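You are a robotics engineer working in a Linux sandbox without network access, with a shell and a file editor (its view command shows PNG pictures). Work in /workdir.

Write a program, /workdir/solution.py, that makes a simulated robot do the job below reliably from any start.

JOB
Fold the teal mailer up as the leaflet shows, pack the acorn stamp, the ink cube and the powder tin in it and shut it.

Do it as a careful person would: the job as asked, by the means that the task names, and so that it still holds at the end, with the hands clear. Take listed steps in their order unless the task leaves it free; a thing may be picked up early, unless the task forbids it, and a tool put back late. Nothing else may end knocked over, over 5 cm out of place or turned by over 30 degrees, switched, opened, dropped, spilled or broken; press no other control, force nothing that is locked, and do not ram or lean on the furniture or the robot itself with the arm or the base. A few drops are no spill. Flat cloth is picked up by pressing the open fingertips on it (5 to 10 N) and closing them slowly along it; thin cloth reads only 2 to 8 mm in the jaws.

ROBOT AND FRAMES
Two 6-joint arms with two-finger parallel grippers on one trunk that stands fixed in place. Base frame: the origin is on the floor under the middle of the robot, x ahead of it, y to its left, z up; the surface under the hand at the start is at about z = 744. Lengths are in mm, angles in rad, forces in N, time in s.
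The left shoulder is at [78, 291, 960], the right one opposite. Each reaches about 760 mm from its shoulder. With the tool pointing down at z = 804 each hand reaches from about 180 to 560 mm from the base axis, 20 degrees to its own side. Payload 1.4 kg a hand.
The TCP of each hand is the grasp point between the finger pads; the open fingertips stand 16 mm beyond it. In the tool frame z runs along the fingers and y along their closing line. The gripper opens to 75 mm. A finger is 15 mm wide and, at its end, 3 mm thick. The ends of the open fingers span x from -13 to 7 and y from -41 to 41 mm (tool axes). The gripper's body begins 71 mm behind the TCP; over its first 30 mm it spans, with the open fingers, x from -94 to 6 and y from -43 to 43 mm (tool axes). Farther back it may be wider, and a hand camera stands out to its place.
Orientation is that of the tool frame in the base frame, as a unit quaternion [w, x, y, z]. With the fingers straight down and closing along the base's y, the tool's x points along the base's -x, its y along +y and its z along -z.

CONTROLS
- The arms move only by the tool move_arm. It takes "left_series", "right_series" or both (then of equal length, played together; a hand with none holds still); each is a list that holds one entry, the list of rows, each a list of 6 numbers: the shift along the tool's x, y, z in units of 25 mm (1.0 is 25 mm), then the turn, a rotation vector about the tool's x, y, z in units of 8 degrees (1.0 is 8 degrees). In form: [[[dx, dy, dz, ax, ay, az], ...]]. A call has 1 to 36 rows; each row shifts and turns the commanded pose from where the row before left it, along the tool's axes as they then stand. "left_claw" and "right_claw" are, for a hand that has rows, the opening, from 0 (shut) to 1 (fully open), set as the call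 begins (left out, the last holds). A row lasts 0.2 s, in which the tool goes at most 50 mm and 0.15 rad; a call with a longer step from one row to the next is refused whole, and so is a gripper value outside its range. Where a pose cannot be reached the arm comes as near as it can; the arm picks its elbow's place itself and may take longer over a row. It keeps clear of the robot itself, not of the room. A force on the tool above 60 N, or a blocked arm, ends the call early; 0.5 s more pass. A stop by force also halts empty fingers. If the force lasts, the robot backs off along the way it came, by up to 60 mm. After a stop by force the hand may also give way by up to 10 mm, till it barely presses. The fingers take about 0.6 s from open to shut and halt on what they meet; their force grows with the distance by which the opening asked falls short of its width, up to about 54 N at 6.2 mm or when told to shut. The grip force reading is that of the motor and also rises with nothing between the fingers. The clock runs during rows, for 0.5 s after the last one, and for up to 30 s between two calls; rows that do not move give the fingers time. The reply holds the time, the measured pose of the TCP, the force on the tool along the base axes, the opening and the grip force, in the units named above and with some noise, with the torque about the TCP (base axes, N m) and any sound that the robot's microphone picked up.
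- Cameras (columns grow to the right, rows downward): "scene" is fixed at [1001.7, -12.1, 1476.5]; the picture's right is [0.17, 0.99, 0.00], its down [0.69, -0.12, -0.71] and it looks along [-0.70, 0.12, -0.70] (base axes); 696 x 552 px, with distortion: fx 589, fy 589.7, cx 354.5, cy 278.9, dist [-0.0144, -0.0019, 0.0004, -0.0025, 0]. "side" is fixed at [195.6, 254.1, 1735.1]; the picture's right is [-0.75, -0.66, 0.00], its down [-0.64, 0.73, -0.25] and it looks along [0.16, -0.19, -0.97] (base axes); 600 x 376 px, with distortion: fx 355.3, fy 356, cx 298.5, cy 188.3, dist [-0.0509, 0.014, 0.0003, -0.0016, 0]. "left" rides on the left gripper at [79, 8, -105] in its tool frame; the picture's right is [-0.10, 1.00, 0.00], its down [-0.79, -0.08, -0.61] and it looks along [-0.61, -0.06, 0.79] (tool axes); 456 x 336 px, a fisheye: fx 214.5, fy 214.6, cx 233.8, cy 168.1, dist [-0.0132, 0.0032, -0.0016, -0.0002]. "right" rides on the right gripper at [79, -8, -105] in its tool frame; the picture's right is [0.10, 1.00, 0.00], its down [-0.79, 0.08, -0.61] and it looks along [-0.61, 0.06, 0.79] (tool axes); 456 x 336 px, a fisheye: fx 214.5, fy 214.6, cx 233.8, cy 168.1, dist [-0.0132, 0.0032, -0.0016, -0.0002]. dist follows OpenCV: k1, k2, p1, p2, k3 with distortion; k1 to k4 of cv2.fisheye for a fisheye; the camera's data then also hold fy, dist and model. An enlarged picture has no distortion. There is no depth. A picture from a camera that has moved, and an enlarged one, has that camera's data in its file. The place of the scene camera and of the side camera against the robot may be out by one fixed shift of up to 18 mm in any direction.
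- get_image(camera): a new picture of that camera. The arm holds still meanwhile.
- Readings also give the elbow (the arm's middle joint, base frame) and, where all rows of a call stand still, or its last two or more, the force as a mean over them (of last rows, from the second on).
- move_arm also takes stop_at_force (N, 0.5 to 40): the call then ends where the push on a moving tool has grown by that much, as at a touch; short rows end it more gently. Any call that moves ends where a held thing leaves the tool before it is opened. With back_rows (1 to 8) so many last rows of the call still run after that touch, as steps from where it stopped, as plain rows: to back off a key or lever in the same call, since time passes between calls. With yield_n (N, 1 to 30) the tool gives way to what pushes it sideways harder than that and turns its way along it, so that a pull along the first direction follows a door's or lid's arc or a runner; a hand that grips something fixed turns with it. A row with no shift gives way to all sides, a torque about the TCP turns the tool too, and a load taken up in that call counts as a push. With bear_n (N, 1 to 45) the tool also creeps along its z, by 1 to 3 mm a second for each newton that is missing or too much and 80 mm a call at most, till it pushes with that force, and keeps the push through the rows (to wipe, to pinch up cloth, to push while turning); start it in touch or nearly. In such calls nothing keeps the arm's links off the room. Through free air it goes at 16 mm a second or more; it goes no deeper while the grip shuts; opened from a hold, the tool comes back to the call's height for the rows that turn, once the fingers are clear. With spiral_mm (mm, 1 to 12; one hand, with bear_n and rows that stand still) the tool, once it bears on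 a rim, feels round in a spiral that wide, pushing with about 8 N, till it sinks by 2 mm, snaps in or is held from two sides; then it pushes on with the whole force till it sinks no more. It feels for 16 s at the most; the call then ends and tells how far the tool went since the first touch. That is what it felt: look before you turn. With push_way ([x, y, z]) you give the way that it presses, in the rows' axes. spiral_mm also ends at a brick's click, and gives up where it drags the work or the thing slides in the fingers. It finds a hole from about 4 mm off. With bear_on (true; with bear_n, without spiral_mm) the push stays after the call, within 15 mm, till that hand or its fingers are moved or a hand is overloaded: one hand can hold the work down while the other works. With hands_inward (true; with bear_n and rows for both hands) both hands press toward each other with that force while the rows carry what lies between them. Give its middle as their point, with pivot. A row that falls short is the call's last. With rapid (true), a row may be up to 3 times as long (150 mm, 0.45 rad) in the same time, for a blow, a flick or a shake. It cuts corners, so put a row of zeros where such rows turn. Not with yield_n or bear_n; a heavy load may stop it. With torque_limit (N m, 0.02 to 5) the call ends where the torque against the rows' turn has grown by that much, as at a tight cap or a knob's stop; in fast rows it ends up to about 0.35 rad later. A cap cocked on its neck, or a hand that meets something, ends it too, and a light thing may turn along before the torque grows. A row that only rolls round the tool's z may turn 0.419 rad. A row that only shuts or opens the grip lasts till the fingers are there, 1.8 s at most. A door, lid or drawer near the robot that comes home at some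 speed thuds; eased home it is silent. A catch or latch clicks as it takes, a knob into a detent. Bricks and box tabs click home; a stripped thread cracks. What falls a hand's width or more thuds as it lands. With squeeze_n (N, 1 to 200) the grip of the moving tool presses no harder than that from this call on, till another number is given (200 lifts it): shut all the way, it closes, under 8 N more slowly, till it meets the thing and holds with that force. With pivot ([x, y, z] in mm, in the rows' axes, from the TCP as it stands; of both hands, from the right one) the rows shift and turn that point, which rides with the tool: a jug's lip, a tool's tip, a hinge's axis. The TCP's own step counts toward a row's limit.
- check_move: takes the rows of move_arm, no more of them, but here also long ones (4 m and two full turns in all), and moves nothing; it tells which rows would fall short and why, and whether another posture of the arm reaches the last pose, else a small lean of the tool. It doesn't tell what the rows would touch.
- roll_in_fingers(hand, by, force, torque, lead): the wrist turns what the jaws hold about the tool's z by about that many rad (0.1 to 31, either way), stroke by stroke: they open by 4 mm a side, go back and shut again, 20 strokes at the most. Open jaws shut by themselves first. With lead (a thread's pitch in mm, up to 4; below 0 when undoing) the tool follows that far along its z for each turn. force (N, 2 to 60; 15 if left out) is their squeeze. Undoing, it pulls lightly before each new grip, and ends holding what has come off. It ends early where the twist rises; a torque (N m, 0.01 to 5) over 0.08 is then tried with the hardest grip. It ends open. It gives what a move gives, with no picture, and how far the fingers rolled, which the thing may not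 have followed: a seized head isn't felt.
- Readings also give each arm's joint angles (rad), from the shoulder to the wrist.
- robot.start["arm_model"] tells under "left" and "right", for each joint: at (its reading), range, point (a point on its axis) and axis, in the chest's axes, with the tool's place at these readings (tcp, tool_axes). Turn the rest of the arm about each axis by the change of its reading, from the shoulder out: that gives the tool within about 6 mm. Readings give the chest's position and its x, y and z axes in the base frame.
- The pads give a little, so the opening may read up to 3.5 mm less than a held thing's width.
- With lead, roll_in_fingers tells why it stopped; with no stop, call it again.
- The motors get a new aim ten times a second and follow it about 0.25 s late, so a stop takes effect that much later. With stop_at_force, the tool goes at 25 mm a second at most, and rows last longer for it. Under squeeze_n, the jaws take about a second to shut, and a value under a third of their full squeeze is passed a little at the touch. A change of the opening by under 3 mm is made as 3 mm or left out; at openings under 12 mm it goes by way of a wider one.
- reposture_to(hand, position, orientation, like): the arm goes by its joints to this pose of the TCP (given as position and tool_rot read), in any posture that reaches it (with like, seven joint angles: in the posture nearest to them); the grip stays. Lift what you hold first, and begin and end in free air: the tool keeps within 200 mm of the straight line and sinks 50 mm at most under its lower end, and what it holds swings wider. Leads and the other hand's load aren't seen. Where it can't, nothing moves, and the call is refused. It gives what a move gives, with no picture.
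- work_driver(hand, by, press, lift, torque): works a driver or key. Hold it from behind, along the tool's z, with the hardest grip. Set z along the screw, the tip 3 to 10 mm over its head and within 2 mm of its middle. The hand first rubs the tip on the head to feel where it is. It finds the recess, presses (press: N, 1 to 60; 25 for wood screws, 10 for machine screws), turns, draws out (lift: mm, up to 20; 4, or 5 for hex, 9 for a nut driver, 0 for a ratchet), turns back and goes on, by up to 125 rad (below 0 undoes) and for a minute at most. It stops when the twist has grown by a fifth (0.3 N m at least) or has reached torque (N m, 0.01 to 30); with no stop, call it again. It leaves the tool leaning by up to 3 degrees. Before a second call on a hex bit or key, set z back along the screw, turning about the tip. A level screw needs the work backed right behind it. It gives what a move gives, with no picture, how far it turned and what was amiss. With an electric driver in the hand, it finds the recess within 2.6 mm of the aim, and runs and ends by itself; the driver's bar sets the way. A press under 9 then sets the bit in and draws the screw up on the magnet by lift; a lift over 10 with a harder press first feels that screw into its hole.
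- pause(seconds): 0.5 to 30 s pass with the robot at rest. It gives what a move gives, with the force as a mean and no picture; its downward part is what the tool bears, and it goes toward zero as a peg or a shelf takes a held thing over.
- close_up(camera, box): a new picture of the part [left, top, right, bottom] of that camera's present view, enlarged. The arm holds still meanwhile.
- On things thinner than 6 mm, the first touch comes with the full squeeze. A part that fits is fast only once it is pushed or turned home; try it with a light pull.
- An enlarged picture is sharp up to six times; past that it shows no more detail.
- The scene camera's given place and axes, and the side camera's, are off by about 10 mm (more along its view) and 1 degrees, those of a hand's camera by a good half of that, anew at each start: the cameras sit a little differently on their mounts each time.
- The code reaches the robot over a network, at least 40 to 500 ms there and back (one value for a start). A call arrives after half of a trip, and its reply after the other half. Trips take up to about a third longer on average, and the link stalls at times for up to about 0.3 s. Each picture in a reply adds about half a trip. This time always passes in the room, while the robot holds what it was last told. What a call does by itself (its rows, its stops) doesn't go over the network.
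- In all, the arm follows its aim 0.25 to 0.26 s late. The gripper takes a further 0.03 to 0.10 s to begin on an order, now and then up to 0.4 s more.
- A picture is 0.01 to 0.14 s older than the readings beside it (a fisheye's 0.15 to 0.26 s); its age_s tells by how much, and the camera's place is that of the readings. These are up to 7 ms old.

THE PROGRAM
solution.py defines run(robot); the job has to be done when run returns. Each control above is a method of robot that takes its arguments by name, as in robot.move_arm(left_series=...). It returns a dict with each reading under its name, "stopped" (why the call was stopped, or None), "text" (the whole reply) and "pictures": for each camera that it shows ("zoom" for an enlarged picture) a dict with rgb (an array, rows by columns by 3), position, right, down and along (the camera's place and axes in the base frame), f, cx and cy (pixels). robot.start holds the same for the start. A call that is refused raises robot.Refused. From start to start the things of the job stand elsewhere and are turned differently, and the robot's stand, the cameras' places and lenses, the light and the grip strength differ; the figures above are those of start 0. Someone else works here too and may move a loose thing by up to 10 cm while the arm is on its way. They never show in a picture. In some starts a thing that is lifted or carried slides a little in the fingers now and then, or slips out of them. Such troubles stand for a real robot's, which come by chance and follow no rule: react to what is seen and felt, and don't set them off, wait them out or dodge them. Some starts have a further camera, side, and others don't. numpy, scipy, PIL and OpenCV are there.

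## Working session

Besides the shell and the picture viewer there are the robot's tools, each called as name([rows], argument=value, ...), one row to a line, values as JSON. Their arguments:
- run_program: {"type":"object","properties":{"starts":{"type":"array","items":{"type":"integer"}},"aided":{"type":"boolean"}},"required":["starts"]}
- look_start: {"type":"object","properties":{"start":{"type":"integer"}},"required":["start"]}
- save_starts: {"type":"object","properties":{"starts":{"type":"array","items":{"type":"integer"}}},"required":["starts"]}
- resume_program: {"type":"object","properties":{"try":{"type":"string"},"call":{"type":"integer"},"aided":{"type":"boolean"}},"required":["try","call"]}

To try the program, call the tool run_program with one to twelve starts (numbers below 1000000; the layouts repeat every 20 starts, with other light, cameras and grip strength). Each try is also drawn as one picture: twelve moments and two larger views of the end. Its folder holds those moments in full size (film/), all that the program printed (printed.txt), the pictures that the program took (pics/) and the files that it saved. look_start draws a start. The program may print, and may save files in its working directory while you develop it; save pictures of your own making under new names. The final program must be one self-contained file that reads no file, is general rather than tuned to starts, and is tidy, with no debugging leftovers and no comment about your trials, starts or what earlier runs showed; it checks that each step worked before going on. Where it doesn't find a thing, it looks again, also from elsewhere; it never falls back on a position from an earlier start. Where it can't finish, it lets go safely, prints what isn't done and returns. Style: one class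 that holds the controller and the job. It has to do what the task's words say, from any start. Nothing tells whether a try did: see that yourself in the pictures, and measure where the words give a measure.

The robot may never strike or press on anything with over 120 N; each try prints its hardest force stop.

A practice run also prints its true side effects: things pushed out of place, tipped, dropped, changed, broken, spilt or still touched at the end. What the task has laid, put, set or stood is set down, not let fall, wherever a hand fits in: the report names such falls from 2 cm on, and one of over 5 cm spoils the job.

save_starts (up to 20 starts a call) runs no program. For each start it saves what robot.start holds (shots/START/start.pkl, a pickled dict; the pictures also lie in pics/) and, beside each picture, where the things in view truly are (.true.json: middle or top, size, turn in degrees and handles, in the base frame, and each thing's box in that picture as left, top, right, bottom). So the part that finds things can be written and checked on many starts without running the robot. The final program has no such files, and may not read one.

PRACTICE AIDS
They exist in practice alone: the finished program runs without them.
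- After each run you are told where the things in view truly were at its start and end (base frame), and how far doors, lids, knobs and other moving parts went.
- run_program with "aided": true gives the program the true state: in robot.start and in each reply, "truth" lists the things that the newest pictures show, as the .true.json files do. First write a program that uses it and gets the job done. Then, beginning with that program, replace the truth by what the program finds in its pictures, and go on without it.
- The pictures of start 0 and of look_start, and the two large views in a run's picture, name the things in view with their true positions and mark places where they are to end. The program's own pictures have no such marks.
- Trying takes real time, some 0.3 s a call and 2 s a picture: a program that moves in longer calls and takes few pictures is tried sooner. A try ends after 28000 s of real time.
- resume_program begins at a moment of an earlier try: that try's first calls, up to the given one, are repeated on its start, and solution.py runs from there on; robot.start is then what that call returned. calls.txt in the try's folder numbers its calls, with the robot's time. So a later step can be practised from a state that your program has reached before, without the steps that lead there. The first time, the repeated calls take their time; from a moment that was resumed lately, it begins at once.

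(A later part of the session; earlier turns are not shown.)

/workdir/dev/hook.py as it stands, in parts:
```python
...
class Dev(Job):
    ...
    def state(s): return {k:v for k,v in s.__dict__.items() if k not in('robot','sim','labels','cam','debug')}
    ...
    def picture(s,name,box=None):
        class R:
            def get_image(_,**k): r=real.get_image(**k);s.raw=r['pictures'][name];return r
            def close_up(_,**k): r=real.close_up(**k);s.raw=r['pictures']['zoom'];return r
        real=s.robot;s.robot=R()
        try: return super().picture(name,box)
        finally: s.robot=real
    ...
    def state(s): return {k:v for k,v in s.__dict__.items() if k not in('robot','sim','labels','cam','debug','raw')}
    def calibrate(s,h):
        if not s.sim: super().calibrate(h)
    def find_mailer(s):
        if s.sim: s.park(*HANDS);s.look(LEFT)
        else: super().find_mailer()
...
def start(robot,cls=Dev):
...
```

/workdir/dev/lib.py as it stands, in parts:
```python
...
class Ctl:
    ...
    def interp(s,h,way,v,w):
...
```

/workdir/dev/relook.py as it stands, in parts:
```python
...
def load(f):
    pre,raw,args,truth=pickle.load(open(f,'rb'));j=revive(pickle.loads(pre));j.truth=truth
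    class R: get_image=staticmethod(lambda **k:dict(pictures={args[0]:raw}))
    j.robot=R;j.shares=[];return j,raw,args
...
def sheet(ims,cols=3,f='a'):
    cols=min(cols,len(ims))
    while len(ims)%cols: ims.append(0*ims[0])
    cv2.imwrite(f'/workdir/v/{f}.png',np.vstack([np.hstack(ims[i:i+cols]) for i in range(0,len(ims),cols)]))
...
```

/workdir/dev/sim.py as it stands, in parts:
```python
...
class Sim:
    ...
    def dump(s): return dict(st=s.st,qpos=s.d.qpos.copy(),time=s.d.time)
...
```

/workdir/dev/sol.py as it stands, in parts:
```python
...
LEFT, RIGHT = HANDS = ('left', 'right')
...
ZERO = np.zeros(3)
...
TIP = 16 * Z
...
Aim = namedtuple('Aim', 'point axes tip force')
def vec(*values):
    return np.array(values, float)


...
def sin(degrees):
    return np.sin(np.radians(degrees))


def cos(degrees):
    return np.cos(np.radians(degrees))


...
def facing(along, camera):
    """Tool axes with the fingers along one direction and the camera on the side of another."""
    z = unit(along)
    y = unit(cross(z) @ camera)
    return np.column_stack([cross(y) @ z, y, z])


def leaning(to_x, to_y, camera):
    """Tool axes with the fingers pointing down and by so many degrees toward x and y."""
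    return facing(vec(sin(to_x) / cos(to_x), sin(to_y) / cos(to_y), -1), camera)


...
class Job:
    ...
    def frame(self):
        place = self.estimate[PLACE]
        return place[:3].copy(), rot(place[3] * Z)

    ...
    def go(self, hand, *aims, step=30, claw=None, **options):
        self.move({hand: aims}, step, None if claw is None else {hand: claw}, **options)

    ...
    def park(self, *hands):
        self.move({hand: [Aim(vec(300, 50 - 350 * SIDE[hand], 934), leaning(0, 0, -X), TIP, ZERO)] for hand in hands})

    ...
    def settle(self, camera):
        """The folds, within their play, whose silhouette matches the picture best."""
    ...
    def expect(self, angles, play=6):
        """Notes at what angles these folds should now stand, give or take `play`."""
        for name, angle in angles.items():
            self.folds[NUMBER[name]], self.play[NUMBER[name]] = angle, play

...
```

View /workdir/v/a.png

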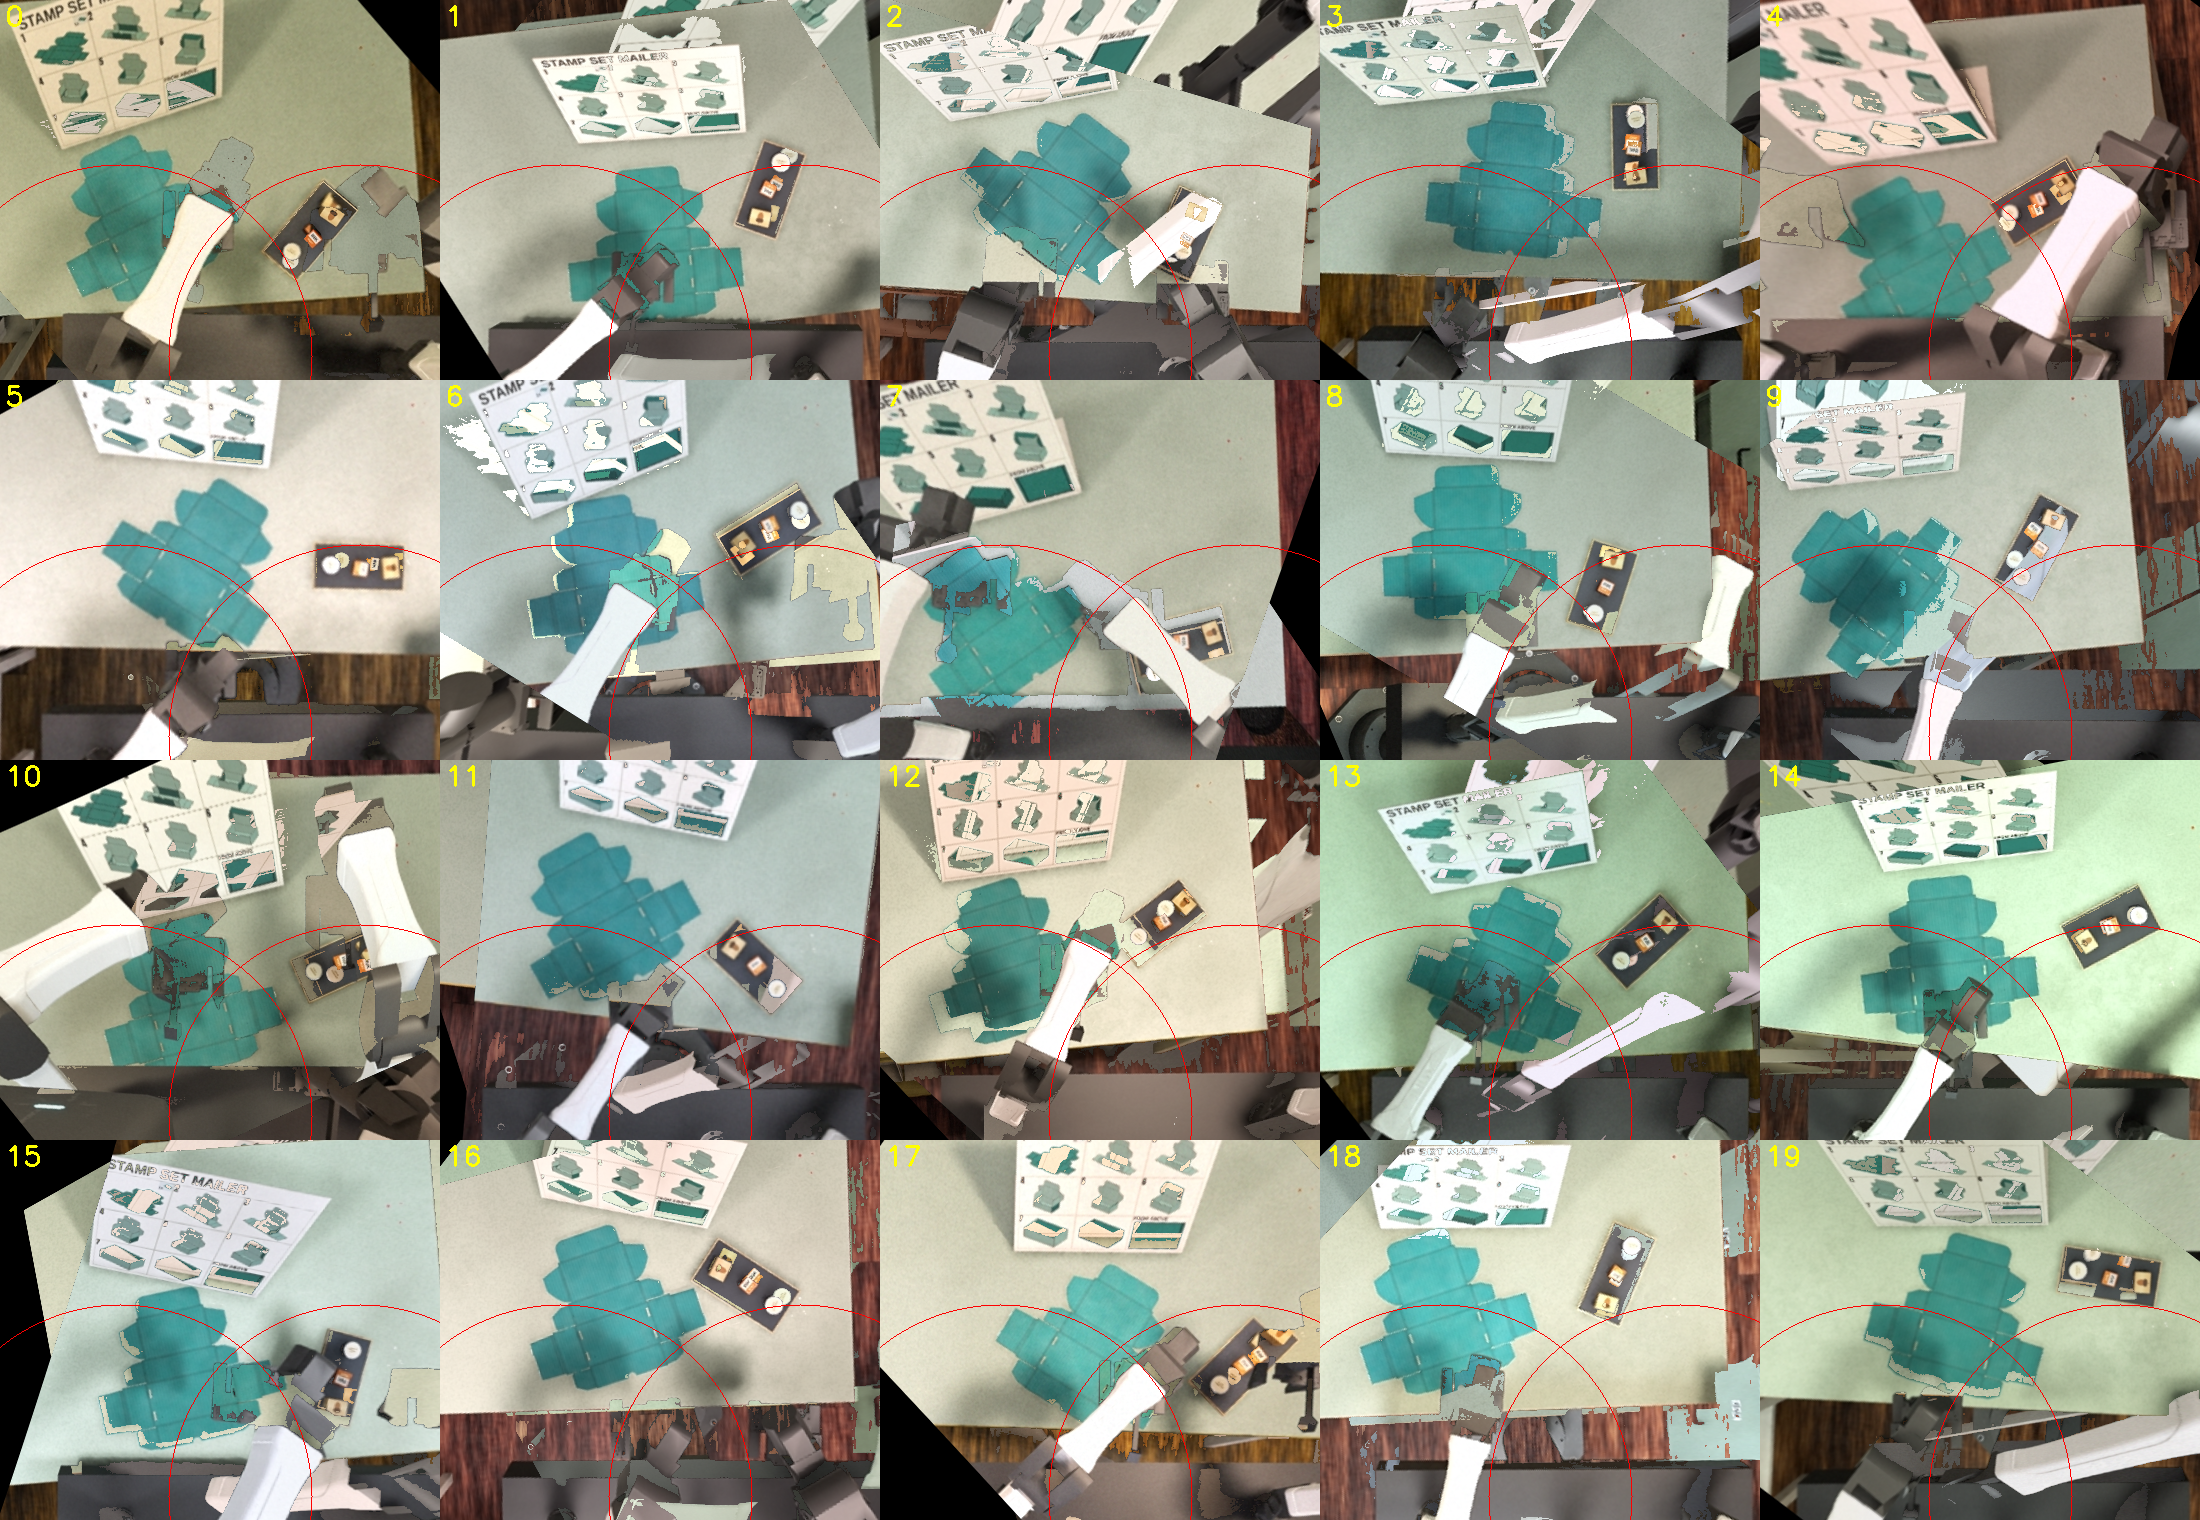

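```bash
cd /workdir
cat > dev/exp.py <<'E'
from hook import *
def run(robot):
    j=start(robot);j.find_mailer();j.park(LEFT);j.calibrate(RIGHT);j.park(RIGHT);D=[];o=j.frame()[0]
    for h,x,y in ((LEFT,400,300),(LEFT,370,110),(RIGHT,380,-100),(RIGHT,400,-290)):
        if (h,y)==(RIGHT,-100): j.park(LEFT)
        j.go(h,Aim(vec(x,y,o[2]+170),leaning(-15,0,-X),TIP,ZERO));D.append(('survey',j.picture(h),dict(j.readings)))
    for n in ('acorn stamp','ink cube','powder tin'):
        t=j.truth[n];c=vec(*t['centre']);r=(c-(60,-300,0))*(1,1,0);a=np.degrees(np.arctan2(r[1],r[0]))
        if 'tin' not in n: a+=(t['yaw']-a+45)%90-45
        w=vec(cos(a),sin(a),0);l=np.interp(np.linalg.norm(r),[500,630],[20,45]);ax=facing(w*sin(l)-Z*cos(l),-w)
        j.go(RIGHT,Aim(c-50*ax[:,2]+10*Z,ax,TIP,ZERO));D.append((n,j.picture(RIGHT),dict(j.readings)))
    pickle.dump((j.state(),D),open('data.pkl','wb'));print('ok')
E
```

```text
(no output)
```

run_program(starts=[24,25,31,37,23,29,27], aided=true)

```text
start 24: the program ran to its end; ended at 68 s after 43 calls; force stops 0; side effects: none; picture: runs/061_start24/film.png
truly, at the start (base frame, mm): teal mailer middle [251.0, 174.0, 749.0], turned -63.0 degrees; acorn stamp middle [490.0, -180.0, 766.0], turned -143.0 degrees; teal mailer inside top [255.0, 176.0, 750.0], turned -63.0 degrees; ink cube middle [449.0, -119.0, 764.0], turned -157.0 degrees; powder tin middle [418.0, -51.0, 765.0], turned -139.0 degrees; teal mailer right outer wall middle [308.0, 63.0, 749.0], turned to -0.0 degrees (shut 90.0, open 0.0); teal mailer right back ear middle [377.0, 108.0, 749.0], turned to 0.0 degrees (shut 90.0, open 0.0); teal mailer back wall middle [325.0, 212.0, 749.0], turned to -0.0 degrees (shut 90.0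, open 0.0); teal mailer right wall top middle [323.0, 34.0, 749.0], turned to 0.0 degrees (shut 90.0, open 0.0); teal mailer right front ear middle [232.0, 34.0, 749.0], turned to -0.0 degrees (shut 90.0, open 0.0); teal mailer right inner wall middle [338.0, 6.0, 749.0], turned to 0.0 degrees (shut 90.0, open 0.0); teal mailer front wall middle [178.0, 136.0, 749.0], turned to 0.0 degrees (shut 90.0, open 0.0); teal mailer right lid wing middle [446.0, 156.0, 749.0], turned to 0.0 degrees (shut 90.0, open 0.0); teal mailer lid middle [397.0, 249.0, 749.0], turned to -0.0 degrees (shut 90.0, open 0.0); teal mailer left back ear middle [271.0, 315.0, 749.0], turned to 0.0 degrees (shut 90.0, open 0.0); teal mailer left outer wall middle [194.0, 285.0, 749.0], turned to -0.0 degrees (shut 90.0, open 0.0)
truly, at the end (base frame, mm): teal mailer middle [251.0, 174.0, 749.0], turned -63.0 degrees; acorn stamp middle [490.0, -180.0, 766.0], turned -143.0 degrees; teal mailer inside top [255.0, 176.0, 750.0], turned -63.0 degrees; ink cube middle [449.0, -119.0, 764.0], turned -157.0 degrees; powder tin middle [418.0, -51.0, 765.0], turned -139.0 degrees; stamp set parts board middle [453.0, -117.0, 752.0], turned -149.0 degrees; teal mailer right inner wall middle [338.0, 6.0, 749.0], turned to 0.0 degrees (shut 90.0, open 0.0); teal mailer right wall top middle [323.0, 34.0, 749.0], turned to 0.0 degrees (shut 90.0, open 0.0); teal mailer right outer wall middle [308.0, 63.0, 749.0], turned to -0.0 degrees (shut 90.0, open 0.0); teal mailer right back ear middle [377.0, 108.0, 749.0], turned to 0.0 degrees (shut 90.0, open 0.0); teal mailer right front ear middle [232.0, 34.0, 749.0], turned to -0.0 degrees (shut 90.0, open 0.0); teal mailer left lid wing middle [350.0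, 344.0, 749.0], turned to 0.0 degrees (shut 90.0, open 0.0); teal mailer left back ear middle [271.0, 315.0, 749.0], turned to 0.0 degrees (shut 90.0, open 0.0); teal mailer right lid wing middle [446.0, 156.0, 749.0], turned to 0.0 degrees (shut 90.0, open 0.0); teal mailer left inner wall middle [165.0, 342.0, 749.0], turned to 0.0 degrees (shut 90.0, open 0.0); teal mailer left wall top middle [179.0, 314.0, 749.0], turned to 0.0 degrees (shut 90.0, open 0.0)
truly, parts that move: teal mailer right outer wall turns from 90 (shut) to 0 (open) degrees: -0 at the start, -0 to -0 on the way, -0 at the end; teal mailer right back ear turns from 90 (shut) to 0 (open) degrees: 0 at the start, 0 to 0 on the way, 0 at the end; teal mailer back wall turns from 90 (shut) to 0 (open) degrees: -0 at the start, -0 to -0 on the way, -0 at the end; teal mailer right wall top turns from 90 (shut) to 0 (open) degrees: 0 at the start, 0 to 0 on the way, 0 at the end; teal mailer right front ear turns from 90 (shut) to 0 (open) degrees: -0 at the start, -0 to -0 on the way, -0 at the end; teal mailer right inner wall turns from 90 (shut) to 0 (open) degrees: 0 at the start, 0 to 0 on the way, 0 at the end; teal mailer front wall turns from 90 (shut) to 0 (open) degrees: 0 at the start, 0 to 0 on the way, 0 at the end; teal mailer right lid wing turns from 90 (shut) to 0 (open) degrees: 0 at the start, 0 to 0 on the way, 0 at the end
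 11#42 R 279 39 75 e 0 -1 -1 F -1 2 1 g75 | 
ok

start 25: the program ran to its end; ended at 54 s after 43 calls; force stops 0; side effects: none; picture: runs/061_start25/film.png
truly, at the start (base frame, mm): teal mailer middle [443.0, 133.0, 739.0], turned -123.0 degrees; acorn stamp middle [483.0, -368.0, 755.0], turned -175.0 degrees; teal mailer inside top [447.0, 131.0, 740.0], turned -123.0 degrees; ink cube middle [481.0, -295.0, 754.0], turned 171.0 degrees; powder tin middle [490.0, -223.0, 754.0], turned -171.0 degrees; teal mailer right front ear middle [312.0, 80.0, 739.0], turned to -0.0 degrees (shut 90.0, open 0.0); teal mailer right outer wall middle [375.0, 28.0, 739.0], turned to -0.0 degrees (shut 90.0, open 0.0); teal mailer right wall top middle [358.0, 1.0, 739.0], turned to 0.0 degrees (shut 90.0, open 0.0); teal mailer right inner wall middle [341.0, -26.0, 739.0], turned to 0.0 degrees (shut 90.0, open 0.0); teal mailer front wall middle [374.0, 178.0, 739.0], turned to 0.0 degrees (shut 90.0, open 0.0); teal mailer right back ear middle [449.0, -9.0, 739.0], turned to 0.0 degrees (shut 90.0, open 0.0); teal mailer back wall middle [513.0, 88.0, 739.0], turned to -0.0 degrees (shut 90.0, open 0.0); teal mailer left front ear middle [438.0, 275.0, 739.0], turned to -0.0 degrees (shut 90.0, open 0.0); teal mailer right lid wing middle [525.0, -45.0, 739.0], turned to 0.0 degrees (shut 90.0, open 0.0); teal mailer left outer wall middle [511.0, 238.0, 739.0], turned to -0.0 degrees (shut 90.0, open 0.0); teal mailer lid middle [581.0, 44.0, 739.0], turned to -0.0 degrees (shut 90.0, open 0.0)
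truly, at the end (base frame, mm): teal mailer middle [443.0, 133.0, 739.0], turned -123.0 degrees; acorn stamp middle [483.0, -368.0, 755.0], turned -175.0 degrees; teal mailer inside top [447.0, 131.0, 740.0], turned -123.0 degrees; ink cube middle [481.0, -295.0, 754.0], turned 171.0 degrees; powder tin middle [490.0, -223.0, 754.0], turned -171.0 degrees; stamp set parts board middle [485.0, -295.0, 741.0], turned 179.0 degrees; teal mailer right lid wing middle [525.0, -45.0, 739.0], turned to 0.0 degrees (shut 90.0, open 0.0); teal mailer right back ear middle [449.0, -9.0, 739.0], turned to 0.0 degrees (shut 90.0, open 0.0); teal mailer right inner wall middle [341.0, -26.0, 739.0], turned to 0.0 degrees (shut 90.0, open 0.0); teal mailer right wall top middle [358.0, 1.0, 739.0], turned to 0.0 degrees (shut 90.0, open 0.0); teal mailer left front ear middle [438.0, 275.0, 739.0], turned to -0.0 degrees (shut 90.0, open 0.0); teal mailer right outer wall middle [375.0, 28.0, 739.0], turned to -0.0 degrees (shut 90.0, open 0.0); teal mailer tuck flap middle [647.0, 2.0, 739.0], turned to -0.0 degrees (shut 90.0, open 0.0); teal mailer lid middle [581.0, 44.0, 739.0], turned to -0.0 degrees (shut 90.0, open 0.0); teal mailer front wall middle [374.0, 178.0, 739.0], turned to 0.0 degrees (shut 90.0, open 0.0); teal mailer back wall middle [513.0, 88.0, 739.0], turned to -0.0 degrees (shut 90.0, open 0.0)
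truly, parts that move: teal mailer right front ear turns from 90 (shut) to 0 (open) degrees: -0 at the start, -0 to -0 on the way, -0 at the end; teal mailer right outer wall turns from 90 (shut) to 0 (open) degrees: -0 at the start, -0 to -0 on the way, -0 at the end; teal mailer right wall top turns from 90 (shut) to 0 (open) degrees: 0 at the start, 0 to 0 on the way, 0 at the end; teal mailer right inner wall turns from 90 (shut) to 0 (open) degrees: 0 at the start, 0 to 0 on the way, 0 at the end; teal mailer front wall turns from 90 (shut) to 0 (open) degrees: 0 at the start, 0 to 0 on the way, 0 at the end; teal mailer right back ear turns from 90 (shut) to 0 (open) degrees: 0 at the start, 0 to 0 on the way, 0 at the end; teal mailer back wall turns from 90 (shut) to 0 (open) degrees: -0 at the start, -0 to -0 on the way, -0 at the end; teal mailer left front ear turns from 90 (shut) to 0 (open) degrees: -0 at the start, -0 to -0 on the way, -0 at the end
 11#42 R 292 218 72 e 1 0 1 F 2 -3 0 g75 | 
ok

start 31: the program ran to its end; ended at 59 s after 43 calls; force stops 0; side effects: none; picture: runs/061_start31/film.png
truly, at the start (base frame, mm): teal mailer middle [501.0, 138.0, 737.0], turned -60.0 degrees; acorn stamp middle [486.0, -150.0, 754.0], turned -37.0 degrees; teal mailer inside top [505.0, 140.0, 739.0], turned -60.0 degrees; ink cube middle [439.0, -206.0, 753.0], turned -51.0 degrees; powder tin middle [383.0, -255.0, 753.0], turned -33.0 degrees; stamp set parts board middle [436.0, -204.0, 740.0], turned -43.0 degrees; teal mailer left front ear middle [373.0, 199.0, 737.0], turned to -0.0 degrees (shut 90.0, open 0.0); teal mailer front wall middle [429.0, 97.0, 737.0], turned to 0.0 degrees (shut 90.0, open 0.0);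 teal mailer right front ear middle [488.0, -3.0, 737.0], turned to -0.0 degrees (shut 90.0, open 0.0); teal mailer left outer wall middle [440.0, 247.0, 737.0], turned to -0.0 degrees (shut 90.0, open 0.0); teal mailer left wall top middle [424.0, 275.0, 737.0], turned to 0.0 degrees (shut 90.0, open 0.0); teal mailer left inner wall middle [408.0, 303.0, 737.0], turned to 0.0 degrees (shut 90.0, open 0.0); teal mailer right inner wall middle [595.0, -26.0, 737.0], turned to 0.0 degrees (shut 90.0, open 0.0); teal mailer right wall top middle [579.0, 1.0, 737.0], turned to 0.0 degrees (shut 90.0, open 0.0); teal mailer right outer wall middle [563.0, 29.0, 737.0], turned to -0.0 degrees (shut 90.0, open 0.0); teal mailer left back ear middle [515.0, 279.0, 737.0], turned to 0.0 degrees (shut 90.0, open 0.0)
truly, at the end (base frame, mm): teal mailer middle [501.0, 138.0, 737.0], turned -60.0 degrees; acorn stamp middle [486.0, -150.0, 754.0], turned -37.0 degrees; teal mailer inside top [505.0, 140.0, 739.0], turned -60.0 degrees; ink cube middle [439.0, -206.0, 753.0], turned -51.0 degrees; powder tin middle [383.0, -255.0, 753.0], turned -33.0 degrees; stamp set parts board middle [436.0, -204.0, 740.0], turned -43.0 degrees; teal mailer left inner wall middle [408.0, 303.0, 737.0], turned to 0.0 degrees (shut 90.0, open 0.0); teal mailer left wall top middle [424.0, 275.0, 737.0], turned to 0.0 degrees (shut 90.0, open 0.0); teal mailer right front ear middle [488.0, -3.0, 737.0], turned to -0.0 degrees (shut 90.0, open 0.0); teal mailer left outer wall middle [440.0, 247.0, 737.0], turned to -0.0 degrees (shut 90.0, open 0.0); teal mailer left front ear middle [373.0, 199.0, 737.0], turned to -0.0 degrees (shut 90.0, open 0.0); teal mailer left back ear middle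 [515.0, 279.0, 737.0], turned to 0.0 degrees (shut 90.0, open 0.0); teal mailer right inner wall middle [595.0, -26.0, 737.0], turned to 0.0 degrees (shut 90.0, open 0.0); teal mailer right wall top middle [579.0, 1.0, 737.0], turned to 0.0 degrees (shut 90.0, open 0.0); teal mailer right outer wall middle [563.0, 29.0, 737.0], turned to -0.0 degrees (shut 90.0, open 0.0); teal mailer front wall middle [429.0, 97.0, 737.0], turned to 0.0 degrees (shut 90.0, open 0.0)
truly, parts that move: teal mailer left front ear turns from 90 (shut) to 0 (open) degrees: -0 at the start, -0 to -0 on the way, -0 at the end; teal mailer front wall turns from 90 (shut) to 0 (open) degrees: 0 at the start, 0 to 0 on the way, 0 at the end; teal mailer right front ear turns from 90 (shut) to 0 (open) degrees: -0 at the start, -0 to -0 on the way, -0 at the end; teal mailer left outer wall turns from 90 (shut) to 0 (open) degrees: -0 at the start, -0 to -0 on the way, -0 at the end; teal mailer left wall top turns from 90 (shut) to 0 (open) degrees: 0 at the start, 0 to 0 on the way, 0 at the end; teal mailer left inner wall turns from 90 (shut) to 0 (open) degrees: 0 at the start, 0 to 0 on the way, 0 at the end; teal mailer right inner wall turns from 90 (shut) to 0 (open) degrees: 0 at the start, 0 to 0 on the way, 0 at the end; teal mailer right wall top turns from 90 (shut) to 0 (open) degrees: 0 at the start, 0 to 0 on the way, 0 at the end
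 11#42 R 278 -316 77 e -1 0 0 F -1 1 0 g75 | 
ok

start 37: the program ran to its end; ended at 64 s after 43 calls; force stops 0; side effects: none; picture: runs/061_start37/film.png
truly, at the start (base frame, mm): teal mailer middle [403.0, 112.0, 742.0], turned -121.0 degrees; acorn stamp middle [462.0, -336.0, 759.0], turned -129.0 degrees; teal mailer inside top [407.0, 110.0, 743.0], turned -121.0 degrees; ink cube middle [406.0, -287.0, 757.0], turned -143.0 degrees; powder tin middle [359.0, -230.0, 757.0], turned -125.0 degrees; teal mailer right front ear middle [273.0, 55.0, 742.0], turned to -0.0 degrees (shut 90.0, open 0.0); teal mailer right wall top middle [322.0, -22.0, 742.0], turned to 0.0 degrees (shut 90.0, open 0.0); teal mailer right outer wall middle [339.0, 5.0, 742.0], turned to -0.0 degrees (shut 90.0, open 0.0); teal mailer right inner wall middle [305.0, -49.0, 742.0], turned to 0.0 degrees (shut 90.0, open 0.0); teal mailer front wall middle [333.0, 155.0, 742.0], turned to 0.0 degrees (shut 90.0, open 0.0); teal mailer right back ear middle [413.0, -29.0, 742.0], turned to 0.0 degrees (shut 90.0, open 0.0); teal mailer back wall middle [475.0, 69.0, 742.0], turned to -0.0 degrees (shut 90.0, open 0.0); stamp set parts board middle [409.0, -284.0, 744.0], turned -135.0 degrees; teal mailer right lid wing middle [490.0, -64.0, 742.0], turned to 0.0 degrees (shut 90.0, open 0.0); teal mailer left front ear middle [394.0, 254.0, 742.0], turned to -0.0 degrees (shut 90.0, open 0.0); teal mailer lid middle [544.0, 27.0, 742.0], turned to -0.0 degrees (shut 90.0, open 0.0)
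truly, at the end (base frame, mm): teal mailer middle [403.0, 112.0, 742.0], turned -121.0 degrees; acorn stamp middle [462.0, -336.0, 759.0], turned -129.0 degrees; teal mailer inside top [407.0, 110.0, 743.0], turned -121.0 degrees; ink cube middle [406.0, -287.0, 757.0], turned -143.0 degrees; powder tin middle [359.0, -230.0, 757.0], turned -125.0 degrees; stamp set parts board middle [409.0, -284.0, 744.0], turned -135.0 degrees; teal mailer right inner wall middle [305.0, -49.0, 742.0], turned to 0.0 degrees (shut 90.0, open 0.0); teal mailer right wall top middle [322.0, -22.0, 742.0], turned to 0.0 degrees (shut 90.0, open 0.0); teal mailer right back ear middle [413.0, -29.0, 742.0], turned to 0.0 degrees (shut 90.0, open 0.0); teal mailer right lid wing middle [490.0, -64.0, 742.0], turned to 0.0 degrees (shut 90.0, open 0.0); teal mailer right outer wall middle [339.0, 5.0, 742.0], turned to -0.0 degrees (shut 90.0, open 0.0); teal mailer left front ear middle [394.0, 254.0, 742.0], turned to -0.0 degrees (shut 90.0, open 0.0); teal mailer right front ear middle [273.0, 55.0, 742.0], turned to -0.0 degrees (shut 90.0, open 0.0); teal mailer left inner wall middle [501.0, 274.0, 742.0], turned to 0.0 degrees (shut 90.0, open 0.0); teal mailer front wall middle [333.0, 155.0, 742.0], turned to 0.0 degrees (shut 90.0, open 0.0); teal mailer left wall top middle [485.0, 247.0, 742.0], turned to 0.0 degrees (shut 90.0, open 0.0)
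truly, parts that move: teal mailer right front ear turns from 90 (shut) to 0 (open) degrees: -0 at the start, -0 to -0 on the way, -0 at the end; teal mailer right wall top turns from 90 (shut) to 0 (open) degrees: 0 at the start, 0 to 0 on the way, 0 at the end; teal mailer right outer wall turns from 90 (shut) to 0 (open) degrees: -0 at the start, -0 to -0 on the way, -0 at the end; teal mailer right inner wall turns from 90 (shut) to 0 (open) degrees: 0 at the start, 0 to 0 on the way, 0 at the end; teal mailer front wall turns from 90 (shut) to 0 (open) degrees: 0 at the start, 0 to 0 on the way, 0 at the end; teal mailer right back ear turns from 90 (shut) to 0 (open) degrees: 0 at the start, 0 to 0 on the way, 0 at the end; teal mailer back wall turns from 90 (shut) to 0 (open) degrees: -0 at the start, -0 to -0 on the way, -0 at the end; teal mailer right lid wing turns from 90 (shut) to 0 (open) degrees: 0 at the start, 0 to 0 on the way, 0 at the end
 11#42 R 336 121 76 e 2 -1 -2 F -3 2 -1 g75 | 
ok

start 23: the program ran to its end; ended at 73 s after 43 calls; force stops 0; side effects: none; picture: runs/061_start23/film.png
truly, at the start (base frame, mm): teal mailer middle [429.0, 106.0, 751.0], turned -96.0 degrees; acorn stamp middle [518.0, -198.0, 767.0], turned 97.0 degrees; teal mailer inside top [433.0, 106.0, 752.0], turned -96.0 degrees; ink cube middle [587.0, -193.0, 766.0], turned 83.0 degrees; powder tin middle [656.0, -199.0, 766.0], turned 101.0 degrees; teal mailer front wall middle [346.0, 114.0, 751.0], turned to 0.0 degrees (shut 90.0, open 0.0); teal mailer right front ear middle [336.0, -2.0, 751.0], turned to -0.0 degrees (shut 90.0, open 0.0); teal mailer left front ear middle [359.0, 230.0, 751.0], turned to -0.0 degrees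 (shut 90.0, open 0.0); teal mailer right outer wall middle [416.0, -18.0, 751.0], turned to -0.0 degrees (shut 90.0, open 0.0); teal mailer left outer wall middle [441.0, 230.0, 751.0], turned to -0.0 degrees (shut 90.0, open 0.0); teal mailer right wall top middle [413.0, -51.0, 751.0], turned to 0.0 degrees (shut 90.0, open 0.0); teal mailer back wall middle [511.0, 98.0, 751.0], turned to -0.0 degrees (shut 90.0, open 0.0); teal mailer left wall top middle [444.0, 263.0, 751.0], turned to 0.0 degrees (shut 90.0, open 0.0); teal mailer right inner wall middle [410.0, -82.0, 751.0], turned to 0.0 degrees (shut 90.0, open 0.0); teal mailer right back ear middle [498.0, -18.0, 751.0], turned to 0.0 degrees (shut 90.0, open 0.0); teal mailer left inner wall middle [447.0, 294.0, 751.0], turned to 0.0 degrees (shut 90.0, open 0.0)
truly, at the end (base frame, mm): teal mailer middle [429.0, 106.0, 751.0], turned -96.0 degrees; acorn stamp middle [518.0, -198.0, 767.0], turned 97.0 degrees; teal mailer inside top [433.0, 106.0, 752.0], turned -96.0 degrees; ink cube middle [587.0, -193.0, 766.0], turned 83.0 degrees; powder tin middle [656.0, -199.0, 766.0], turned 101.0 degrees; stamp set parts board middle [587.0, -197.0, 753.0], turned 91.0 degrees; teal mailer right lid wing middle [582.0, -16.0, 751.0], turned to 0.0 degrees (shut 90.0, open 0.0); teal mailer right back ear middle [498.0, -18.0, 751.0], turned to 0.0 degrees (shut 90.0, open 0.0); teal mailer right inner wall middle [410.0, -82.0, 751.0], turned to 0.0 degrees (shut 90.0, open 0.0); teal mailer right wall top middle [413.0, -51.0, 751.0], turned to 0.0 degrees (shut 90.0, open 0.0); teal mailer left front ear middle [359.0, 230.0, 751.0], turned to -0.0 degrees (shut 90.0, open 0.0); teal mailer left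 inner wall middle [447.0, 294.0, 751.0], turned to 0.0 degrees (shut 90.0, open 0.0); teal mailer right outer wall middle [416.0, -18.0, 751.0], turned to -0.0 degrees (shut 90.0, open 0.0); teal mailer left wall top middle [444.0, 263.0, 751.0], turned to 0.0 degrees (shut 90.0, open 0.0); teal mailer left outer wall middle [441.0, 230.0, 751.0], turned to -0.0 degrees (shut 90.0, open 0.0); teal mailer tuck flap middle [670.0, 82.0, 751.0], turned to -0.0 degrees (shut 90.0, open 0.0)
truly, parts that move: teal mailer front wall turns from 90 (shut) to 0 (open) degrees: 0 at the start, 0 to 0 on the way, 0 at the end; teal mailer right front ear turns from 90 (shut) to 0 (open) degrees: -0 at the start, -0 to -0 on the way, -0 at the end; teal mailer left front ear turns from 90 (shut) to 0 (open) degrees: -0 at the start, -0 to -0 on the way, -0 at the end; teal mailer right outer wall turns from 90 (shut) to 0 (open) degrees: -0 at the start, -0 to -0 on the way, -0 at the end; teal mailer left outer wall turns from 90 (shut) to 0 (open) degrees: -0 at the start, -0 to -0 on the way, -0 at the end; teal mailer right wall top turns from 90 (shut) to 0 (open) degrees: 0 at the start, 0 to 0 on the way, 0 at the end; teal mailer back wall turns from 90 (shut) to 0 (open) degrees: -0 at the start, -0 to -0 on the way, -0 at the end; teal mailer left wall top turns from 90 (shut) to 0 (open) degrees: 0 at the start, 0 to 0 on the way, 0 at the end
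 11#42 R 289 225 63 e 0 -1 1 F 1 -3 0 g75 | 
ok

start 29: the program ran to its end; ended at 65 s after 43 calls; force stops 0; side effects: none; picture: runs/061_start29/film.png
truly, at the start (base frame, mm): teal mailer middle [414.0, 271.0, 741.0], turned -37.0 degrees; acorn stamp middle [613.0, -115.0, 757.0], turned -112.0 degrees; teal mailer inside top [417.0, 275.0, 742.0], turned -37.0 degrees; ink cube middle [541.0, -82.0, 756.0], turned -126.0 degrees; powder tin middle [474.0, -39.0, 756.0], turned -108.0 degrees; teal mailer front wall middle [365.0, 205.0, 741.0], turned to 0.0 degrees (shut 90.0, open 0.0); teal mailer left front ear middle [273.0, 276.0, 741.0], turned to -0.0 degrees (shut 90.0, open 0.0); teal mailer right front ear middle [459.0, 136.0, 741.0], turned to -0.0 degrees (shut 90.0, open 0.0); teal mailer left outer wall middle [314.0, 346.0, 741.0], turned to -0.0 degrees (shut 90.0, open 0.0); teal mailer right outer wall middle [515.0, 197.0, 741.0], turned to -0.0 degrees (shut 90.0, open 0.0); teal mailer back wall middle [464.0, 338.0, 741.0], turned to -0.0 degrees (shut 90.0, open 0.0); teal mailer left wall top middle [288.0, 366.0, 741.0], turned to 0.0 degrees (shut 90.0, open 0.0); teal mailer right wall top middle [540.0, 177.0, 741.0], turned to 0.0 degrees (shut 90.0, open 0.0); teal mailer left back ear middle [370.0, 406.0, 741.0], turned to 0.0 degrees (shut 90.0, open 0.0); teal mailer right back ear middle [556.0, 267.0, 741.0], turned to 0.0 degrees (shut 90.0, open 0.0); teal mailer left inner wall middle [263.0, 385.0, 741.0], turned to 0.0 degrees (shut 90.0, open 0.0)
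truly, at the end (base frame, mm): teal mailer middle [414.0, 271.0, 741.0], turned -37.0 degrees; acorn stamp middle [613.0, -115.0, 757.0], turned -112.0 degrees; teal mailer inside top [417.0, 275.0, 742.0], turned -37.0 degrees; ink cube middle [541.0, -82.0, 756.0], turned -126.0 degrees; powder tin middle [474.0, -39.0, 756.0], turned -108.0 degrees; stamp set parts board middle [543.0, -78.0, 743.0], turned -118.0 degrees; teal mailer right front ear middle [459.0, 136.0, 741.0], turned to -0.0 degrees (shut 90.0, open 0.0); teal mailer left wall top middle [288.0, 366.0, 741.0], turned to 0.0 degrees (shut 90.0, open 0.0); teal mailer left inner wall middle [263.0, 385.0, 741.0], turned to 0.0 degrees (shut 90.0, open 0.0); teal mailer left outer wall middle [314.0, 346.0, 741.0], turned to -0.0 degrees (shut 90.0, open 0.0); teal mailer left back ear middle [370.0, 406.0, 741.0], turned to 0.0 degrees (shut 90.0, open 0.0); teal mailer left front ear middle [273.0, 276.0, 741.0], turned to -0.0 degrees (shut 90.0, open 0.0); teal mailer right inner wall middle [566.0, 158.0, 741.0], turned to 0.0 degrees (shut 90.0, open 0.0); teal mailer left lid wing middle [429.0, 467.0, 741.0], turned to 0.0 degrees (shut 90.0, open 0.0); teal mailer right wall top middle [540.0, 177.0, 741.0], turned to 0.0 degrees (shut 90.0, open 0.0); teal mailer back wall middle [464.0, 338.0, 741.0], turned to -0.0 degrees (shut 90.0, open 0.0)
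truly, parts that move: teal mailer front wall turns from 90 (shut) to 0 (open) degrees: 0 at the start, 0 to 0 on the way, 0 at the end; teal mailer left front ear turns from 90 (shut) to 0 (open) degrees: -0 at the start, -0 to -0 on the way, -0 at the end; teal mailer right front ear turns from 90 (shut) to 0 (open) degrees: -0 at the start, -0 to -0 on the way, -0 at the end; teal mailer left outer wall turns from 90 (shut) to 0 (open) degrees: -0 at the start, -0 to -0 on the way, -0 at the end; teal mailer right outer wall turns from 90 (shut) to 0 (open) degrees: -0 at the start, -0 to -0 on the way, -0 at the end; teal mailer back wall turns from 90 (shut) to 0 (open) degrees: -0 at the start, -0 to -0 on the way, -0 at the end; teal mailer left wall top turns from 90 (shut) to 0 (open) degrees: 0 at the start, 0 to 0 on the way, 0 at the end; teal mailer right wall top turns from 90 (shut) to 0 (open) degrees: 0 at the start, 0 to 0 on the way, 0 at the end
 11#42 R 234 -232 75 e -2 0 -1 F 1 3 -1 g75 | 
ok

start 27: the program ran to its end; ended at 58 s after 43 calls; force stops 0; side effects: none; picture: runs/061_start27/film.png
truly, at the start (base frame, mm): teal mailer middle [297.0, 283.0, 734.0], turned -55.0 degrees; acorn stamp middle [312.0, -212.0, 750.0], turned -160.0 degrees; teal mailer inside top [301.0, 285.0, 736.0], turned -55.0 degrees; ink cube middle [289.0, -139.0, 750.0], turned -174.0 degrees; powder tin middle [278.0, -63.0, 750.0], turned -156.0 degrees; stamp set parts board middle [294.0, -138.0, 736.0], turned -166.0 degrees; teal mailer right front ear middle [296.0, 141.0, 734.0], turned to -0.0 degrees (shut 90.0, open 0.0); teal mailer front wall middle [229.0, 236.0, 734.0], turned to 0.0 degrees (shut 90.0, open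 0.0); teal mailer right outer wall middle [369.0, 180.0, 734.0], turned to -0.0 degrees (shut 90.0, open 0.0); teal mailer right inner wall middle [405.0, 127.0, 734.0], turned to 0.0 degrees (shut 90.0, open 0.0); teal mailer right wall top middle [387.0, 154.0, 734.0], turned to 0.0 degrees (shut 90.0, open 0.0); teal mailer right back ear middle [431.0, 234.0, 734.0], turned to 0.0 degrees (shut 90.0, open 0.0); teal mailer back wall middle [366.0, 330.0, 734.0], turned to -0.0 degrees (shut 90.0, open 0.0); teal mailer left front ear middle [164.0, 332.0, 734.0], turned to -0.0 degrees (shut 90.0, open 0.0); teal mailer left outer wall middle [226.0, 386.0, 734.0], turned to -0.0 degrees (shut 90.0, open 0.0); teal mailer right lid wing middle [493.0, 290.0, 734.0], turned to 0.0 degrees (shut 90.0, open 0.0)
truly, at the end (base frame, mm): teal mailer middle [297.0, 283.0, 734.0], turned -55.0 degrees; acorn stamp middle [312.0, -212.0, 750.0], turned -160.0 degrees; teal mailer inside top [301.0, 285.0, 736.0], turned -55.0 degrees; ink cube middle [289.0, -139.0, 750.0], turned -174.0 degrees; powder tin middle [278.0, -63.0, 750.0], turned -156.0 degrees; stamp set parts board middle [294.0, -138.0, 736.0], turned -166.0 degrees; teal mailer left back ear middle [298.0, 425.0, 734.0], turned to 0.0 degrees (shut 90.0, open 0.0); teal mailer left outer wall middle [226.0, 386.0, 734.0], turned to -0.0 degrees (shut 90.0, open 0.0); teal mailer left lid wing middle [373.0, 464.0, 734.0], turned to 0.0 degrees (shut 90.0, open 0.0); teal mailer back wall middle [366.0, 330.0, 734.0], turned to -0.0 degrees (shut 90.0, open 0.0); teal mailer left wall top middle [208.0, 412.0, 734.0], turned to 0.0 degrees (shut 90.0, open 0.0); teal mailer right front ear middle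 [296.0, 141.0, 734.0], turned to -0.0 degrees (shut 90.0, open 0.0); teal mailer left inner wall middle [189.0, 438.0, 734.0], turned to 0.0 degrees (shut 90.0, open 0.0); teal mailer lid middle [432.0, 377.0, 734.0], turned to -0.0 degrees (shut 90.0, open 0.0); teal mailer right inner wall middle [405.0, 127.0, 734.0], turned to 0.0 degrees (shut 90.0, open 0.0); teal mailer left front ear middle [164.0, 332.0, 734.0], turned to -0.0 degrees (shut 90.0, open 0.0)
truly, parts that move: teal mailer right front ear turns from 90 (shut) to 0 (open) degrees: -0 at the start, -0 to -0 on the way, -0 at the end; teal mailer front wall turns from 90 (shut) to 0 (open) degrees: 0 at the start, 0 to 0 on the way, 0 at the end; teal mailer right outer wall turns from 90 (shut) to 0 (open) degrees: -0 at the start, -0 to -0 on the way, -0 at the end; teal mailer right inner wall turns from 90 (shut) to 0 (open) degrees: 0 at the start, 0 to 0 on the way, 0 at the end; teal mailer right wall top turns from 90 (shut) to 0 (open) degrees: 0 at the start, 0 to 0 on the way, 0 at the end; teal mailer right back ear turns from 90 (shut) to 0 (open) degrees: 0 at the start, 0 to 0 on the way, 0 at the end; teal mailer back wall turns from 90 (shut) to 0 (open) degrees: -0 at the start, -0 to -0 on the way, -0 at the end; teal mailer left front ear turns from 90 (shut) to 0 (open) degrees: -0 at the start, -0 to -0 on the way, -0 at the end
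 11#42 R 278 -225 70 e -1 0 1 F 1 -3 0 g75 | 
ok
```

```bash
cd /workdir/dev; for d in ../runs/061*; do echo $d $(grep -o 'look[0-9]* [LR] [0-9./]* *B*' $d/out.txt | awk '{print $3 $4}') $(grep -o 'GIVE [0-9 ]*\|STOP.*' $d/out.txt); done; cat > t_sv.py <<'E'
from relook import *
ims=[]
for f in sorted(glob.glob('/workdir/runs/061*/data.pkl'))[:4]:
    st,D=pickle.load(open(f,'rb'))
    ims+=[D[i][1]['rgb'][...,::-1] for i in (0,2,4,6)]
sheet(ims,4)
E
python t_sv.py
```

```text
../runs/061_start23 0.98 0.98 0.97 0.97 0.98 0.96 0.98 0.97 0.97 0.97 0.97 GIVE 0 7 GIVE 0 6 GIVE 0 6
../runs/061_start24 0.97 0.97 0.96 0.96 0.73/0.73/0.73 0.91 0.98 0.96 0.95 0.84 0.85 GIVE 0 6 GIVE 0 6
../runs/061_start25 0.98 0.98 0.96 0.97 0.97 0.97 0.97 0.96 0.97 0.96 0.96 GIVE 0 6
../runs/061_start27 0.97 0.98 0.97 0.97 0.95 0.96 0.97 0.96 0.94 0.94 0.97 GIVE 0 10 GIVE 0 5 GIVE 1 19 GIVE 0 13
../runs/061_start29 0.98 0.98 0.96 0.96 0.95 0.95 0.97 0.95 0.96 0.96 0.93 GIVE 0 16 GIVE 0 8 GIVE 0 12 GIVE 1 22 GIVE 0 18 GIVE 0 5
../runs/061_start31 0.98 0.98 0.97 0.97 0.96 0.95 0.97 0.96 0.97 0.97 0.97
../runs/061_start37 0.98 0.98 0.96 0.97 0.97 0.97 0.98 0.97 0.96 0.97 0.96 GIVE 0 6 GIVE 0 6 GIVE 0 6
```

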